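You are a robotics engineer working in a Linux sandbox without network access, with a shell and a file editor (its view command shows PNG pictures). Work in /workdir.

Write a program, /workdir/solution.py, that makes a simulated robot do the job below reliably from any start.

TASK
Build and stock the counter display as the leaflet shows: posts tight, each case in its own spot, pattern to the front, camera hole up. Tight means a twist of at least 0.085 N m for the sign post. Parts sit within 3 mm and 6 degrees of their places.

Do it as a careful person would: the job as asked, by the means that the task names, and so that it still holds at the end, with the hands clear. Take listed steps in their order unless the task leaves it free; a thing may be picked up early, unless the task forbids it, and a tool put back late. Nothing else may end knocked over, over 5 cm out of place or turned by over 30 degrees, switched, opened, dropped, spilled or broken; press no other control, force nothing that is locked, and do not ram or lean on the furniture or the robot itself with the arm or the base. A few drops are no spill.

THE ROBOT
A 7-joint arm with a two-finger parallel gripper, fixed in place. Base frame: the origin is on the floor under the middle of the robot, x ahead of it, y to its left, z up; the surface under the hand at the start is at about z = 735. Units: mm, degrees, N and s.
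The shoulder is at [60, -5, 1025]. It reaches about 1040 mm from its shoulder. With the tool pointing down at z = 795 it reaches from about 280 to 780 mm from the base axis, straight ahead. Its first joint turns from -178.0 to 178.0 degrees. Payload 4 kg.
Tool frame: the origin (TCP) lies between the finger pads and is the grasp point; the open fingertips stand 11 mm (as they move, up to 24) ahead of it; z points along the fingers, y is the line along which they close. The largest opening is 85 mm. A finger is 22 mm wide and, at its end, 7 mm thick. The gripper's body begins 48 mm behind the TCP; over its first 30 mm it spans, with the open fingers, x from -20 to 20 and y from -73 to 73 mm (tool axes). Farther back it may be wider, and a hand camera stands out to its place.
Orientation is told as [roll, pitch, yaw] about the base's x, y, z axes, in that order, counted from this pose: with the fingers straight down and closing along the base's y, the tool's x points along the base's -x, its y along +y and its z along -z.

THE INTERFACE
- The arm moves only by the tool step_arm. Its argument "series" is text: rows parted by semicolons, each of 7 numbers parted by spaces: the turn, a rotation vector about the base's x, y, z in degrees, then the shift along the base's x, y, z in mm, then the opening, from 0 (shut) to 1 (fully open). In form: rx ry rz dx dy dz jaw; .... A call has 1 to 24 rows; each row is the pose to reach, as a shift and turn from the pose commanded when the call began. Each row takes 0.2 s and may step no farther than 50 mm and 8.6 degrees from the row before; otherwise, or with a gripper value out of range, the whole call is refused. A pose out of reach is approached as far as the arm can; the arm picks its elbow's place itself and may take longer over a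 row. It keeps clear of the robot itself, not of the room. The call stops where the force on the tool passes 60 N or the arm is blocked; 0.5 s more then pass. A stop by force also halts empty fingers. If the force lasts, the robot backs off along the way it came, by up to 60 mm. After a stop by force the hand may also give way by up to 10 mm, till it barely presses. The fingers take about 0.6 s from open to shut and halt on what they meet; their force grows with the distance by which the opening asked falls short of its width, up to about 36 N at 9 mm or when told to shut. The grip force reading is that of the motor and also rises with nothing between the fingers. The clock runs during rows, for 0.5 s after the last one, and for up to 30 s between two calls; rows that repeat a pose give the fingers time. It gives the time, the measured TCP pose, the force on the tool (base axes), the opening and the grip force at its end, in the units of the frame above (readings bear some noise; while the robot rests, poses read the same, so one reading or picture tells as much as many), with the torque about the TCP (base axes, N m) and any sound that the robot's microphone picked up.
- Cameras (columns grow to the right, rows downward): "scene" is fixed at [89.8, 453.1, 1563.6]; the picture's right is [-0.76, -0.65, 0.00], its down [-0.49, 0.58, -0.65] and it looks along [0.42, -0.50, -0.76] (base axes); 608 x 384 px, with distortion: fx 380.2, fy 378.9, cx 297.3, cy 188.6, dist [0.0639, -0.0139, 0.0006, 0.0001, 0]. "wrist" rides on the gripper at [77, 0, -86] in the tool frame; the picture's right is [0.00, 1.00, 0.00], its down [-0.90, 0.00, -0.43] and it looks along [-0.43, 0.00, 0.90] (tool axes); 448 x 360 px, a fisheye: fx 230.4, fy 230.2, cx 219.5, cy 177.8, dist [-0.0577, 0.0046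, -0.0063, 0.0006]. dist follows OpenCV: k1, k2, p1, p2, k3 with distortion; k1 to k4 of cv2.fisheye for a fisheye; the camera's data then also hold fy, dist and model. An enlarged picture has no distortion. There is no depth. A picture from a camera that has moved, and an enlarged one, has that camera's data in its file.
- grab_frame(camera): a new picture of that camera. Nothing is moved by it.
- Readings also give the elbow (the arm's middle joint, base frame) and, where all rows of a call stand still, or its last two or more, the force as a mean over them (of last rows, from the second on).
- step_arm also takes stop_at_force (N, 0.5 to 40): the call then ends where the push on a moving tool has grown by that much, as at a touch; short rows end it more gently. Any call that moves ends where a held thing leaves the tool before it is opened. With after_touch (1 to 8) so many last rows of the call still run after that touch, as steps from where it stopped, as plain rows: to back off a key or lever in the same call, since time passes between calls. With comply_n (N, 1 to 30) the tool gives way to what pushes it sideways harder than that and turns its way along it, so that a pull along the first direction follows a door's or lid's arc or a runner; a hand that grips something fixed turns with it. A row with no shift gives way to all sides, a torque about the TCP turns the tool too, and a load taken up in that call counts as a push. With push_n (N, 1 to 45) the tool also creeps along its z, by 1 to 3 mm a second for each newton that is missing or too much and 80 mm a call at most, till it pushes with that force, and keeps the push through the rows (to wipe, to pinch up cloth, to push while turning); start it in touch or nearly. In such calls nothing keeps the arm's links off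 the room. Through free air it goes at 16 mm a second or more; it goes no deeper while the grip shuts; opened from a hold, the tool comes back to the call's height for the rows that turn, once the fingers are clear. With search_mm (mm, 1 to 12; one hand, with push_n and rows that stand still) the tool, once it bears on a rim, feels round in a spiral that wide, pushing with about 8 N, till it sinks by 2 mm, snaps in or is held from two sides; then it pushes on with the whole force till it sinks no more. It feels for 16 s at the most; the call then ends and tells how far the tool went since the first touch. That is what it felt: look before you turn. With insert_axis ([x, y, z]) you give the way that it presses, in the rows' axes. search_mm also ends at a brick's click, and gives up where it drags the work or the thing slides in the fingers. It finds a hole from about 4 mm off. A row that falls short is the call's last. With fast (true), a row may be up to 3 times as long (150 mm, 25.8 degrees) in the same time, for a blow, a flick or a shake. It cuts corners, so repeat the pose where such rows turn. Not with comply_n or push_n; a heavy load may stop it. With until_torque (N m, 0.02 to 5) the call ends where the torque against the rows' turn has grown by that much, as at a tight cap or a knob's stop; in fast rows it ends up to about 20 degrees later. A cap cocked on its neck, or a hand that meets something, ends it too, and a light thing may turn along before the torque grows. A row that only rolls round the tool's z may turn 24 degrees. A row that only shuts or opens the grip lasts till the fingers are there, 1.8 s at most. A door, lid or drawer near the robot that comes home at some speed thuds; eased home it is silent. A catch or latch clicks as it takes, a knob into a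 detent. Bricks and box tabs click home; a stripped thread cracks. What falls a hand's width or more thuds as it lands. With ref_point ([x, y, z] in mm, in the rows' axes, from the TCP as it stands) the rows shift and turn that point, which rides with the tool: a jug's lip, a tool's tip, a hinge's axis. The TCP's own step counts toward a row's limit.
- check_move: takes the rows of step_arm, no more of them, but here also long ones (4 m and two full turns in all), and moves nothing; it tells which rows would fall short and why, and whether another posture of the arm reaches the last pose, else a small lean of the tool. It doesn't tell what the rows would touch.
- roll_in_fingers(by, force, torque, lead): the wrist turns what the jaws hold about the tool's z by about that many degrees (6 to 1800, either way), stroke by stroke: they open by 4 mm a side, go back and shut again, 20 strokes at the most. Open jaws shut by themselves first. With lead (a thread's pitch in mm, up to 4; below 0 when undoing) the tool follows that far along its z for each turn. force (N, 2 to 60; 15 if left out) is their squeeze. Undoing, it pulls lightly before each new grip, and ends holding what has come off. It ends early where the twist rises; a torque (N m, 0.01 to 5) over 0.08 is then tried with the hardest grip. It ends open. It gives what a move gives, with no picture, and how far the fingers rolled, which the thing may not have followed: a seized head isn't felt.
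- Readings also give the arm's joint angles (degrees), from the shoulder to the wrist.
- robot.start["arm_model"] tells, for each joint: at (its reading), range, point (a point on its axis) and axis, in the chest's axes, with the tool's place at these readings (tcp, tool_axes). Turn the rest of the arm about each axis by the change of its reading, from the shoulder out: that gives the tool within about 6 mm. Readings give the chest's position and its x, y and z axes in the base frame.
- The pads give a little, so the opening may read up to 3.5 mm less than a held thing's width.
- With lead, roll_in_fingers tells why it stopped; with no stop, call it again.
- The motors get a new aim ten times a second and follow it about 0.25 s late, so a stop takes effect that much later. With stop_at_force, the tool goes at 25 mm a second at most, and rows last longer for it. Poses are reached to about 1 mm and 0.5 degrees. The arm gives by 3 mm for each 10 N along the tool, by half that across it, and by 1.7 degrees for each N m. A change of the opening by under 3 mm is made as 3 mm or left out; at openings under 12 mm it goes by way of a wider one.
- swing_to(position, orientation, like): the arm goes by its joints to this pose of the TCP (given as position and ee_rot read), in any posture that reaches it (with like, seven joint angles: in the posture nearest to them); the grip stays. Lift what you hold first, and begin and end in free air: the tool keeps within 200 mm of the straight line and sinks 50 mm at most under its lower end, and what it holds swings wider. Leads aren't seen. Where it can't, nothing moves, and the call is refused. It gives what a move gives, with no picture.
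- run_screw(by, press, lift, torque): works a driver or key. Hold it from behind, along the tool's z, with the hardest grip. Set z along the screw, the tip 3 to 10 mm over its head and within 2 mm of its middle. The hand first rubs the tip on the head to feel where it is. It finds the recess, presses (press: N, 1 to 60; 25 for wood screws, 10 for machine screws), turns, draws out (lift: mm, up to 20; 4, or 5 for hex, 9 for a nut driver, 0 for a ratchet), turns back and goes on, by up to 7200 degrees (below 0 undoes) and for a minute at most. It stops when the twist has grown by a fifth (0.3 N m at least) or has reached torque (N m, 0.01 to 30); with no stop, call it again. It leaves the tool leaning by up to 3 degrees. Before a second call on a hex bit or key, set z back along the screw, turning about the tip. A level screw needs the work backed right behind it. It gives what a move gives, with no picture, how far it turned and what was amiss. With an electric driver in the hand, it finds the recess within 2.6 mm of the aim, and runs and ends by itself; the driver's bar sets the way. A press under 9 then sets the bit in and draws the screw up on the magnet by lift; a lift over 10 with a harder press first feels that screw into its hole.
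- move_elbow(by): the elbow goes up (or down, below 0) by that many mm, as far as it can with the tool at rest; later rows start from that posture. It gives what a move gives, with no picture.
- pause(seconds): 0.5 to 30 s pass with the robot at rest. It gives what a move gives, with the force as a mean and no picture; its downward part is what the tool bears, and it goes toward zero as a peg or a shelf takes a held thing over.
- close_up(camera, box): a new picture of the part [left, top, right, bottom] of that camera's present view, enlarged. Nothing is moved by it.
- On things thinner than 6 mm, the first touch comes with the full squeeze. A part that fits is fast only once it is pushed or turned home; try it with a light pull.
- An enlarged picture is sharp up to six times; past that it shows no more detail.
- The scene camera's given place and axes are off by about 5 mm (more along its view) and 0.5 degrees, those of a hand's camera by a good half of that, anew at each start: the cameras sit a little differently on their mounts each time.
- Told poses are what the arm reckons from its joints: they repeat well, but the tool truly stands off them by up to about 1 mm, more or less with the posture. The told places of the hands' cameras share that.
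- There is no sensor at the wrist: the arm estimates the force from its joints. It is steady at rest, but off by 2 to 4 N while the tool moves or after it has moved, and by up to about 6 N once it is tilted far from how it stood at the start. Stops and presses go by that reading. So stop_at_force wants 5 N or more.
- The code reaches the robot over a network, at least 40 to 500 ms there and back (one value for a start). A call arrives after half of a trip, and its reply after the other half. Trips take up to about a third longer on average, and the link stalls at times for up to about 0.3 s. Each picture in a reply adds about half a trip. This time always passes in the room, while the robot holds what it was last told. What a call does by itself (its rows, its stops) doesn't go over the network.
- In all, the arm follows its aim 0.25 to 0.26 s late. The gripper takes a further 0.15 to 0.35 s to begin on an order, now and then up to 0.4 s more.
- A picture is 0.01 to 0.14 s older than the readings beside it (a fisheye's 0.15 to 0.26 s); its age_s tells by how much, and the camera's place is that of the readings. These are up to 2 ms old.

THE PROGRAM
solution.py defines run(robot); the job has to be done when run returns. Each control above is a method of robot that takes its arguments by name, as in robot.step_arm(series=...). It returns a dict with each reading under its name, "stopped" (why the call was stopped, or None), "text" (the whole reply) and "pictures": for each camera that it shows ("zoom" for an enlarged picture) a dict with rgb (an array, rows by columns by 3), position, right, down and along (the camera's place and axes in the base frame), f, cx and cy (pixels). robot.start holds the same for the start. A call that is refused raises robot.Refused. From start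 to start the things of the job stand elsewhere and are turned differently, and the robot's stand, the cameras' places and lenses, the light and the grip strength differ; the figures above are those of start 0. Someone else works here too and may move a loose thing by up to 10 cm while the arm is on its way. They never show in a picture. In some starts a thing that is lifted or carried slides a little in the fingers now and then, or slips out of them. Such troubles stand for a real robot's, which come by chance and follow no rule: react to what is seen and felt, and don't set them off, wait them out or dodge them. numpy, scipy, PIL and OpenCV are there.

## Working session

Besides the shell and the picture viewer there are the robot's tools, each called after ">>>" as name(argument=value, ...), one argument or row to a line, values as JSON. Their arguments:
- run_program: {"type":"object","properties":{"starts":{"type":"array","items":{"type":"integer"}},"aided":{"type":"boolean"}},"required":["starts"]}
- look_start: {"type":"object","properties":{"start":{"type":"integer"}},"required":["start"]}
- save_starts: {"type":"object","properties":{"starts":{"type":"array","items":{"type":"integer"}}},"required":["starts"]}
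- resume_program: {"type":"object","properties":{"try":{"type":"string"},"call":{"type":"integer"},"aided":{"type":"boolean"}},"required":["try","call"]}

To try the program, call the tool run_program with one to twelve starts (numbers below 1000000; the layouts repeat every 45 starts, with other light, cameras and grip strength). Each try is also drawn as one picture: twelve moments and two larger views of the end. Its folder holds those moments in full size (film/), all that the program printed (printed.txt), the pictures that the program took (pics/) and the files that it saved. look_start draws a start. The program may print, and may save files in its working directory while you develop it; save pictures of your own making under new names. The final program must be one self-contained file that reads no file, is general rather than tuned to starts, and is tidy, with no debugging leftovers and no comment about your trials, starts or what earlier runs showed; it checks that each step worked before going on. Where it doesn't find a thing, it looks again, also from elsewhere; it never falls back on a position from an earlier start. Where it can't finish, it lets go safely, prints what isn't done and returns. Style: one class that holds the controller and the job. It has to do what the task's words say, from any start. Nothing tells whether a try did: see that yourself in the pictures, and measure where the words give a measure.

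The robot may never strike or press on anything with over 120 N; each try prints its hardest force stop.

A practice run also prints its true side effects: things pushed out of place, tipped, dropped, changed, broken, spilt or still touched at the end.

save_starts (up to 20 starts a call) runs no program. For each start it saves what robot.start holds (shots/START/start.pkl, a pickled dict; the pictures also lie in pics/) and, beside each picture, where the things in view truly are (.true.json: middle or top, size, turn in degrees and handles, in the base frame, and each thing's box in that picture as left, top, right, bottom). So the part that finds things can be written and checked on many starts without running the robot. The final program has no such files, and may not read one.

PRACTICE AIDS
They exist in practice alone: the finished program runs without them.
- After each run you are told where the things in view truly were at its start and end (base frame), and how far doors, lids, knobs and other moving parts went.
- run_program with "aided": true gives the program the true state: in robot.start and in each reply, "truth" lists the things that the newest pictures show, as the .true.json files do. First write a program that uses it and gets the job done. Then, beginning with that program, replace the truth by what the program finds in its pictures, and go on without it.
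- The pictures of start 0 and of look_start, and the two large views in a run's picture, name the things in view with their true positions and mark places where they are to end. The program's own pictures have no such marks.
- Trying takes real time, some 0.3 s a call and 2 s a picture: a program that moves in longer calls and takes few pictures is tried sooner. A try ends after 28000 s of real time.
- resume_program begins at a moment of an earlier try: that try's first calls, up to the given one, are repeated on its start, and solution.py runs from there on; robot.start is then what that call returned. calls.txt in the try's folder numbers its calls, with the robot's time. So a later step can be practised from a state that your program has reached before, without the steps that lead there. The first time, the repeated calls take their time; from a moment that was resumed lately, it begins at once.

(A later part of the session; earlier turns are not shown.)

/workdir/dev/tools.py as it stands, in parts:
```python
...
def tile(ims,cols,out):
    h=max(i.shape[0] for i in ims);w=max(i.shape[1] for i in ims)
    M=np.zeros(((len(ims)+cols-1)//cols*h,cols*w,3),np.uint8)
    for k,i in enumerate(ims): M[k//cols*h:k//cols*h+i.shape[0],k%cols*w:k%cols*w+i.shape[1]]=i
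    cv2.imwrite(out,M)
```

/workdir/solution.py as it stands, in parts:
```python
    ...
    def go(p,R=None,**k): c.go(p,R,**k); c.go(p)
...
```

```bash
mkdir -p /workdir/dev/src && cd /workdir/dev/src && cat > a_geom.py <<'E'
"""Builds and stocks the counter display in the order of its leaflet.

The wrist camera is calibrated on the plinth. Every part is found by its colour and outline and is
measured by laying a model of its edges on close-ups: before it is taken, in the hand just above
its seat, and after it is let go. Grips and routes are chosen against a box model of the bench.
Lengths are in mm and angles in degrees. A part's x runs along its length, its y to its back.
"""
from itertools import product
from types import SimpleNamespace

import cv2
import numpy as np
from numpy.linalg import inv, norm
from scipy.spatial import ConvexHull
from scipy.spatial.transform import Rotation

DOWN = np.diag([-1.0, 1.0, -1.0, 1.0])
UP = np.array([0.0, 0.0, 1.0])
UPPER_ARM, FOREARM, WRIST = 420.8, 314.3, 309.4
FULL_OPENING = 85.0
BENCH, MAT = 735.0, 741.0


# ---------------------------------------------------------------- poses and boxes

def pose(shift=(0, 0, 0), turn=(0, 0, 0)):
    """The 4 x 4 pose (or a stack of them) of a shift and a rotation vector."""
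    shift, turn = np.broadcast_arrays(np.array(shift, float), np.array(turn, float))
    out = np.tile(np.eye(4), shift.shape[:-1] + (1, 1))
    out[..., :3, :3] = Rotation.from_rotvec(np.radians(turn)).as_matrix()
    out[..., :3, 3] = shift
    return out


def turn_of(frame):
    return Rotation.from_matrix(frame[..., :3, :3]).as_rotvec(degrees=True)


def raised(frame, by):
    return pose((0, 0, by)) @ frame


def apply(frame, points):
    return np.asarray(points, float) @ frame[:3, :3].T + frame[:3, 3]


def unit(vectors):
    return vectors / (norm(vectors, axis=-1, keepdims=True) + 1e-12)


def dot(a, b):
    return (a * b).sum(-1)


def angle(a, b):
    return np.degrees(np.arccos(np.clip(dot(unit(a), unit(b)), -1, 1)))


def coordinates(tool, near):
    """Place, lean about x and y, and yaw of a tool pose; the yaw is counted nearest to near."""
    lean = unit(np.cross(-UP, tool[:3, 2])) * angle(-UP, tool[:3, 2])
    level = pose(turn=-lean) @ tool @ DOWN
    yaw = np.degrees(np.arctan2(level[1, 0], level[0, 0]))
    return np.r_[tool[:3, 3], lean[:2], yaw + 360 * round((near - yaw) / 360)]


def tool_pose(coords):
    coords = np.array(coords, float)
    return pose(coords[..., :3], coords[..., 3:] * (1, 1, 0)) @ pose(turn=coords[..., 3:] * UP) @ DOWN


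def box(low, high):
    """A box as five rows: its three axes, its middle and its half sides."""
    low, high = np.array(low, float), np.array(high, float)
    return np.vstack([np.eye(3), (low + high) / 2, np.abs(high - low) / 2])


def moved(frame, boxes):
    """The boxes as seen from outside a frame, or from outside each of a stack of frames."""
    frame = frame[..., None, :, :]
    rows = boxes[:, :4] @ np.swapaxes(frame[..., :3, :3], -1, -2)
    rows[..., 3, :] += frame[..., :3, 3]
    return np.concatenate([rows, np.broadcast_to(boxes[:, 4:], rows[..., :1, :].shape)], -2)


def clearance(frames, moving, fixed, enough=25.0):
    """For each frame, the least gap between the boxes that ride on it and the fixed ones."""
    riding = moved(frames, moving)
    spans = [(np.abs(b[..., :3, :]) * b[..., 4, :, None]).sum(-2) for b in (riding, fixed)]
    apart = np.abs(riding[:, :, None, 3] - fixed[:, 3]) - spans[0][:, :, None] - spans[1]
    frame, i, j = np.nonzero(apart.max(-1) < enough)
    a, b = riding[frame, i], fixed[j]
    crossed = np.cross(a[:, :3, None], b[:, None, :3]).reshape(-1, 9, 3)
    crossed = np.where(norm(crossed, axis=2, keepdims=True) > 1e-3, unit(crossed), UP)
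    axes = np.concatenate([a[:, :3], b[:, :3], crossed], 1)
    gaps = np.abs(dot(axes, (a - b)[:, None, 3]))
    for side in (a, b):
        gaps -= dot(np.abs(axes @ np.swapaxes(side[:, :3], 1, 2)), side[:, None, 4])
    least = np.full(len(frames), enough)
    np.minimum.at(least, frame, gaps.max(1))
    return least


def hidden(points, eye, boxes, pad=0.0, behind_only=False):
    """Which points the boxes hide from the eye."""
    origin = dot(boxes[:, :3], (eye - boxes[:, 3])[:, None])
    ray = np.einsum('mij,nj->nmi', boxes[:, :3], points - eye) + 1e-9
    half = np.maximum(boxes[:, 4] + pad, 0.01)
    a, b = (-half - origin) / ray, (half - origin) / ray
    enter, leave = np.minimum(a, b).max(2), np.maximum(a, b).min(2)
    return ((enter < leave) & (enter > 0) & ((leave if behind_only else enter) < 1)).any(1)


# ---------------------------------------------------------------- the hand

def fingertip(opening):
    """How far the fingertips stand ahead of the TCP."""
    return np.sqrt(57.5 ** 2 - (opening / 2 - 5.7) ** 2) - 33


def link(a, b, width, radius=6.0):
    """The box of a finger link between two joints given as (y, z)."""
    a, b = np.r_[0.0, a], np.r_[0.0, b]
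    along = unit(b - a)
    half = width, radius, (norm(b - a) + radius) / 2
    return np.array([(1, 0, 0), np.cross(along, (1, 0, 0)), along, (a + b) / 2, half])


def drum(radius, low, high):
    bar = box((-radius, -0.41 * radius, low), (radius, 0.41 * radius, high))
    return list(moved(pose(turn=np.outer([0, 45, 90, 135], UP)), bar[None])[:, 0])


def hand_boxes(opening):
    """The gripper, its camera and the wrist in the tool frame."""
    pad, tip = opening / 2, fingertip(opening)
    knuckle = (pad + 25.2, tip - 50.5)
    crank = (np.interp(opening, (0, 12, 24, 85), (55, 57.5, 59.5, 62)),
             np.interp(opening, (0, 12, 24, 85), (-63, -66, -70, -87)))
    finger = np.array([box((-11, pad, tip - 37.5), (11, pad + 7, tip)),
                       box((-7.5, pad + 7, tip - 46), (7.5, pad + 13.3, tip - 6.5)),
                       link((pad + 8, tip - 38), knuckle, 13), link(knuckle, crank, 13),
                       link(crank, (30.6, -93), 17.5), link((13.2, -77.5), (pad + 7.5, tip - 44), 19.5)])
    body = [box((-14, -28, -70), (14, 28, -48)), box((-26, -42, -102), (26, 42, -70)),
            box((-52, -17, -120), (0, 17, -84)), box((0, -15, -130), (55, 15, -98)),
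            box((62, -14, -120), (98, 14, -82)), box((0, -47, -180), (77, 47, -142))]
    return np.array([*finger, *moved(pose(turn=(0, 0, 180)), finger), *body,
                     *drum(38, -142, -100), *drum(46, -260, -142), box((-60, -60, -360), (60, 60, -260))])


E
cat > b_shapes.py <<'E'
# ---------------------------------------------------------------- the parts

def oblong(x, y, z, at=(0, 0)):
    return np.array([(-x, -y, z), (x, -y, z), (x, y, z), (-x, y, z)], float) + (*at, 0)


def ring(radius, z, at=(0, 0), sides=24):
    turns = np.arange(sides) * 2 * np.pi / sides
    return np.c_[at[0] + radius * np.cos(turns), at[1] + radius * np.sin(turns), np.full(sides, z)]


def block(x, y, low, high, at=(0, 0)):
    return np.vstack([oblong(x, y, low, at), oblong(x, y, high, at)])


def rod(at, *profile):
    return np.vstack([ring(radius, z, at) for radius, z in profile])


def pin(x, y, foot):
    return rod((x, y), (3, foot), (3, foot + 5), (1.9, foot + 7))


def rounded(x, low, high, radius, y, inset=0.0):
    """An upright oblong with round corners."""
    turns = np.radians(np.arange(0, 91, 15))
    arc = (radius - inset) * np.c_[np.cos(turns), np.sin(turns)]
    top = np.vstack([arc + (x - radius, 0), (arc * (-1, 1))[::-1] - (x - radius, 0)])
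    rim = np.vstack([top + (0, high - radius), (0, low + radius) - top])
    return np.c_[rim[:, 0], np.full(len(rim), y), rim[:, 1]]


def solid_edges(points):
    hull = ConvexHull(points)
    normals = hull.equations[:, :3]
    return [(*points[np.intersect1d(hull.simplices[i], hull.simplices[j])], normals[i], normals[j])
            for i, near in enumerate(hull.neighbors) for j in near
            if i < j and normals[i] @ normals[j] < 0.9999]


def shape(solids, details=(), openings=(), step=2.0, **facts):
    """A model: boxes round its convex solids, and points on its edges with both face normals."""
    edges = [edge for points in (*solids, *details) for edge in solid_edges(points)]
    for loop in openings:
        face = unit(np.cross(loop[1] - loop[0], loop[2] - loop[1]))
        edges += [(a, b, face, face) for a, b in zip(loop, np.roll(loop, 1, 0))]
    samples, owed = [], 0.0
    for a, b, one, other in edges:
        count, owed = divmod(owed + norm(b - a) / step, 1)
        samples += [(a + (b - a) * (k + 0.5) / count, unit(b - a), one, other) for k in range(int(count))]
    boxes = np.array([box(points.min(0), points.max(0)) for points in solids])
    every = np.vstack(solids)
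    corners = np.array(list(product(*zip(every.min(0), every.max(0)))))
    return SimpleNamespace(edges=np.array(samples), boxes=boxes, corners=corners, step=step, **facts)


SIDES = (-1, 1)
COLUMNS = (-100.4, 0.0, 100.4)
HOLDER_PINS = [x + 28 * side for x in COLUMNS for side in SIDES]
FRONT_ROW, BACK_ROW, POST_ROW, CARD_ROW = -30.0, 28.0, 71.0, -68.0
RISER_X, POST_X, CARD_X = 150.4, 85.0, 75.0
RISER_TOP, SHELF_TOP, HOLDER_FLOOR, SHOULDER, SLOT_DEPTH = 60.0, 10.0, 6.0, 233.0, 10.0

SHAPES = {
    'plinth': shape(
        [block(160, 85, -16, 0)],
        [pin(x, FRONT_ROW, 0) for x in HOLDER_PINS]
        + [pin(RISER_X * i, BACK_ROW + 13 * j, 0) for i, j in product(SIDES, SIDES)]
        + [rod((POST_X * i, POST_ROW), (3, 0), (3, 13), (2.3, 14)) for i in SIDES],
        [oblong(30.7, 2, 0, (CARD_X * i, CARD_ROW)) for i in SIDES], step=3.0, face=(160, 85, 0)),
    'tray': shape([block(100, 100, -16, 0)], step=3.0, face=(100, 100, 0)),
    'post': shape(
        [np.vstack([ring(9, z, sides=12) for z in (0, 18)]), rod((0, 0), (7, 18), (7, SHOULDER)),
         rod((0, 0), (3, SHOULDER), (3, SHOULDER + 21), (1.2, SHOULDER + 24))], face=(7, 7, SHOULDER)),
    'riser': shape([block(23, 9, 0, RISER_TOP)], [pin(13 * i, 0, RISER_TOP) for i in SIDES],
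                   step=1.5, face=(23, 9, RISER_TOP)),
    'shelf': shape(
        [block(160, 23, 0, SHELF_TOP)], [pin(x, 0, SHELF_TOP) for x in HOLDER_PINS],
        [ring(3.6, SHELF_TOP, (RISER_X * i, 13 * j)) for i, j in product(SIDES, SIDES)],
        face=(160, 23, SHELF_TOP)),
    'holder': shape([block(47.3, 11.75, 0, 26)], [], [oblong(43.8, 6.55, 26)], face=(47.3, 11.75, 26)),
    'sign': shape(
        [block(77.5, 2.5, 0, 50)] + [rod((POST_X * i, 0), (7.5, 0), (7.5, 30)) for i in SIDES], [],
        [ring(4, 30, (POST_X * i, 0)) for i in SIDES], face=(77.5, 2.5, 50)),
    'case': shape(
        [np.vstack([rounded(42.7, 0, 149, 12, y, inset)
                    for y, inset in ((5.7, 0), (-1.2, 0), (-3, 0.35), (-4.4, 1.3), (-5.35, 2.8), (-5.7, 4.5))])],
        face=(42.7, 5.7, 149)),
    'card': shape([block(30, 1.5, 0, 46)], step=1.5, face=(30, 1.5, 46)),
}

# Bounds of log(red / green) and log(blue / green).
TINTS = {'wood': (0.1, 0.48, -0.75, -0.15), 'purple': (0.12, 1.2, 0.1, 1.2), 'white': (-0.12, 0.12, -0.15, 0.15),
         'orange': (0.5, 1.6, -3.0, -0.45), 'yellow': (-0.05, 0.4, -3.0, -0.75), 'red': (0.55, 2.5, -0.45, 0.15),
         'green': (-3.0, -0.3, -2.0, -0.22), 'teal': (-3.0, -0.3, -0.2, 0.22), 'blue': (-3.0, -0.1, 0.35, 3.0)}


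E
cat > c_vision.py <<'E'
# ---------------------------------------------------------------- pictures

def project(view, points):
    local = apply(inv(view.camera), points)
    off = np.hypot(local[..., 0], local[..., 1]) + 1e-9
    if view.dist is None:
        scale = 1 / np.maximum(local[..., 2], 1e-3)
    else:
        slant = np.arctan2(off, local[..., 2])
        bent = np.minimum(slant, 1.2) ** 2
        scale = slant * np.polyval(np.r_[view.dist[::-1], 1], bent) / off
    return view.centre + view.focal * local[..., :2] * scale[..., None]


def inside(view, pixels, margin=3):
    return ((pixels > margin) & (pixels < np.array(view.image.shape[1::-1]) - 1 - margin)).all(-1)


def sample(view, pixels):
    return cv2.remap(view.image, np.clip(pixels, -9, 999).astype(np.float32), None, cv2.INTER_CUBIC,
                     borderMode=cv2.BORDER_REPLICATE)


def tinted(colours, name):
    red, green, blue = np.moveaxis(np.log(np.maximum(colours, 0) + 8), -1, 0)
    r0, r1, b0, b1 = TINTS[name]
    return (r0 < red - green) & (red - green < r1) & (b0 < blue - green) & (blue - green < b1) & (green > 3.4)


def plan_view(view, level, middle, reach, cell):
    """The picture as it would lie on a level plane, and where it covers that plane."""
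    ticks = np.arange(-round(reach / cell), round(reach / cell) + 1) * cell
    x, y = np.meshgrid(middle[0] + ticks, middle[1] + ticks)
    pixels = project(view, np.dstack([x, y, np.full_like(x, level)]))
    return sample(view, pixels), inside(view, pixels, 1)


def spot(view, face, colour, foot, middle, reach, count):
    """Likely poses of an upright part, from the colour and the four sides of its top face."""
    cell = float(np.clip(face[1] / 8, 1.3, 3.0))
    image, covered = plan_view(view, foot + face[2], middle, reach + face[0], cell)
    image = cv2.GaussianBlur(image, (0, 0), 0.7)
    slopes = [cv2.Sobel(np.log(np.maximum(image, 0) + 25), -1, *d) / 8 for d in ((1, 0), (0, 1))]
    layers = np.dstack([dot(slopes[0], slopes[0]), dot(slopes[1], slopes[1]), dot(*slopes), tinted(image, colour)])
    layers = (layers * covered[..., None]).astype(np.float32)
    size, mid = len(layers), len(layers) // 2
    long, short = round(face[0] / cell), round(face[1] / cell)
    peaks = []
    for yaw in np.arange(0, 180, np.clip(130 / long, 2.5, 6)):
        back = cv2.getRotationMatrix2D((mid, mid), float(yaw), 1.0)
        xx, yy, xy, tint = cv2.split(cv2.warpAffine(layers, back, (size, size)))
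        c, s = back[0, :2]
        along = np.sqrt(np.abs(c * c * xx + s * s * yy + 2 * c * s * xy))
        across = np.sqrt(np.abs(xx + yy - along ** 2))
        sides = []
        for own, other, axis, offset, span in ((along, across, 1, long, (1, 2 * short - 1)),
                                               (across, along, 0, short, (2 * long - 1, 1))):
            edge = np.maximum(own - 1.5 * other, 0)
            edge = cv2.blur(cv2.dilate(edge / (edge + 0.03), np.ones((3, 3))), span)
            sides += [np.roll(edge, offset * side, axis) for side in SIDES]
        score = (np.prod(np.array(sides) + 0.1, 0) ** 0.25 - 0.1) * cv2.blur(tint, (2 * long - 1, 2 * short - 1))
        for row, column in np.argwhere((score == cv2.dilate(score, np.ones((7, 7)))) & (score > 0.22)):
            place = back[:, :2].T @ (column - mid, row - mid) * cell
            peaks.append((score[row, column], *(place + middle[:2]), yaw))
    found = []
    for _, x, y, yaw in sorted(peaks, reverse=True):
        if len(found) < count and all(norm(other[:2, 3] - (x, y)) > face[1] + 3 for other in found):
            found.append(pose((x, y, foot), yaw * UP))
    return found


def edge_profiles(view, points, tangents, reach):
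    """Edge strength in the picture across each model edge, and the way in which a point's pixel moves."""
    pixels = project(view, points)
    along = unit(project(view, points + 0.05 * tangents) - pixels)
    across = along[:, ::-1] * (1, -1)
    slope = np.stack([dot(project(view, points + 0.05 * axis) - pixels, across) / 0.05 for axis in np.eye(3)], 1)
    ticks = np.arange(-2 * reach - 3, 2 * reach + 4) / 2
    line = pixels[:, None] + ticks[:, None] * across[:, None]
    colours = np.mean([sample(view, line + k * along[:, None]) for k in (-2, -0.7, 0.7, 2)], 0)
    strength = norm(colours[:, 4:] - colours[:, :-4], axis=2) / 2
    left, mid, right = strength[:, :-2], strength[:, 1:-1], strength[:, 2:]
    peak = (mid >= left) & (mid > right) & (mid > 1.8) & inside(view, line[:, 3:-3], 1)
    offsets = ticks[3:-3] + 0.25 * (left - right) / np.minimum(left - 2 * mid + right, -1e-6)
    return peak * mid, offsets, slope


def nearest_edges(view, points, tangents, gate):
    """For each model point: how far off (mm) the picture's edge lies, which way, and how surely."""
    scale = view.focal[0] / norm(points - view.camera[:3, 3], axis=1)
    gates = np.maximum(gate * scale, 1.3)
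    peaks, offsets, slope = edge_profiles(view, points, tangents, int(gates.max() * 1.5) + 1)
    votes = np.sqrt(peaks) * np.exp(-(offsets / gates[:, None]) ** 2) * (np.abs(offsets) < 1.5 * gates[:, None])
    best = np.arange(len(points)), votes.argmax(1)
    gain = norm(slope, axis=1)
    trust = (votes[best] > 0) * peaks[best] / (peaks[best] + 3) / (0.12 ** 2 + (0.3 / gain) ** 2)
    return offsets[best] / gain, slope / gain[:, None], trust, gates / gain


def leverage(frame, points, directions):
    """How far the points move along their directions for each shift and turn of a frame."""
    local = directions @ frame[:3, :3]
    return np.c_[local, np.radians(np.cross(apply(inv(frame), points), local))]


def robust_step(rows, offsets, trust, gates, so_far, spread):
    """The least-squares step that brings the edges together, heedless of stray matches."""
    step, prior = np.zeros(len(spread)), 1 / np.array(spread, float) ** 2
    for power in (1, 1, 2, 2):
        weights = trust / (1 + (2.5 * (rows @ step - offsets) / gates) ** 2) ** power
        step = np.linalg.solve(rows.T @ (rows * weights[:, None]) + np.diag(prior),
                               rows.T @ (weights * offsets) - prior * so_far)
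    return step


def wide_step(view, points, tangents, frame, spread):
    """The shift and turn, out of many tried within the spread, that puts most model edges on edges."""
    scale = view.focal[0] / np.median(norm(points - view.camera[:3, 3], axis=1))
    reach = int(np.clip(3 * max(spread[:3]) * scale + 4, 6, 70))
    peaks, _, slope = edge_profiles(view, points, tangents, reach)
    rows = leverage(frame, points, slope)
    marks = (peaks / (peaks + 6)).astype(np.float32)
    chance, best = np.random.default_rng(0), np.zeros((1, 6))
    for width in (1.0, 0.45, 0.2, 0.08):
        blur = max(1.6, 0.25 * width * reach)
        soft = np.pad(np.minimum(cv2.GaussianBlur(marks, (6 * int(blur) + 1, 1), blur) * 2.5 * blur, 0.9),
                      ((0, 0), (1, 1)))
        tries = np.vstack([best, best[chance.integers(len(best), size=1500)] + width * chance.normal(size=(1500, 6))])
        columns = np.clip(np.rint(2 * (tries * spread) @ rows.T).astype(int) + 2 * reach + 1, 0, 4 * reach + 2)
        scores = soft[np.arange(len(points)), columns].mean(1) - 0.003 * dot(tries, tries)
        best = tries[np.argsort(-scores)[:30]]
    return best[0] * spread


E
```

```text
(no output)
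```

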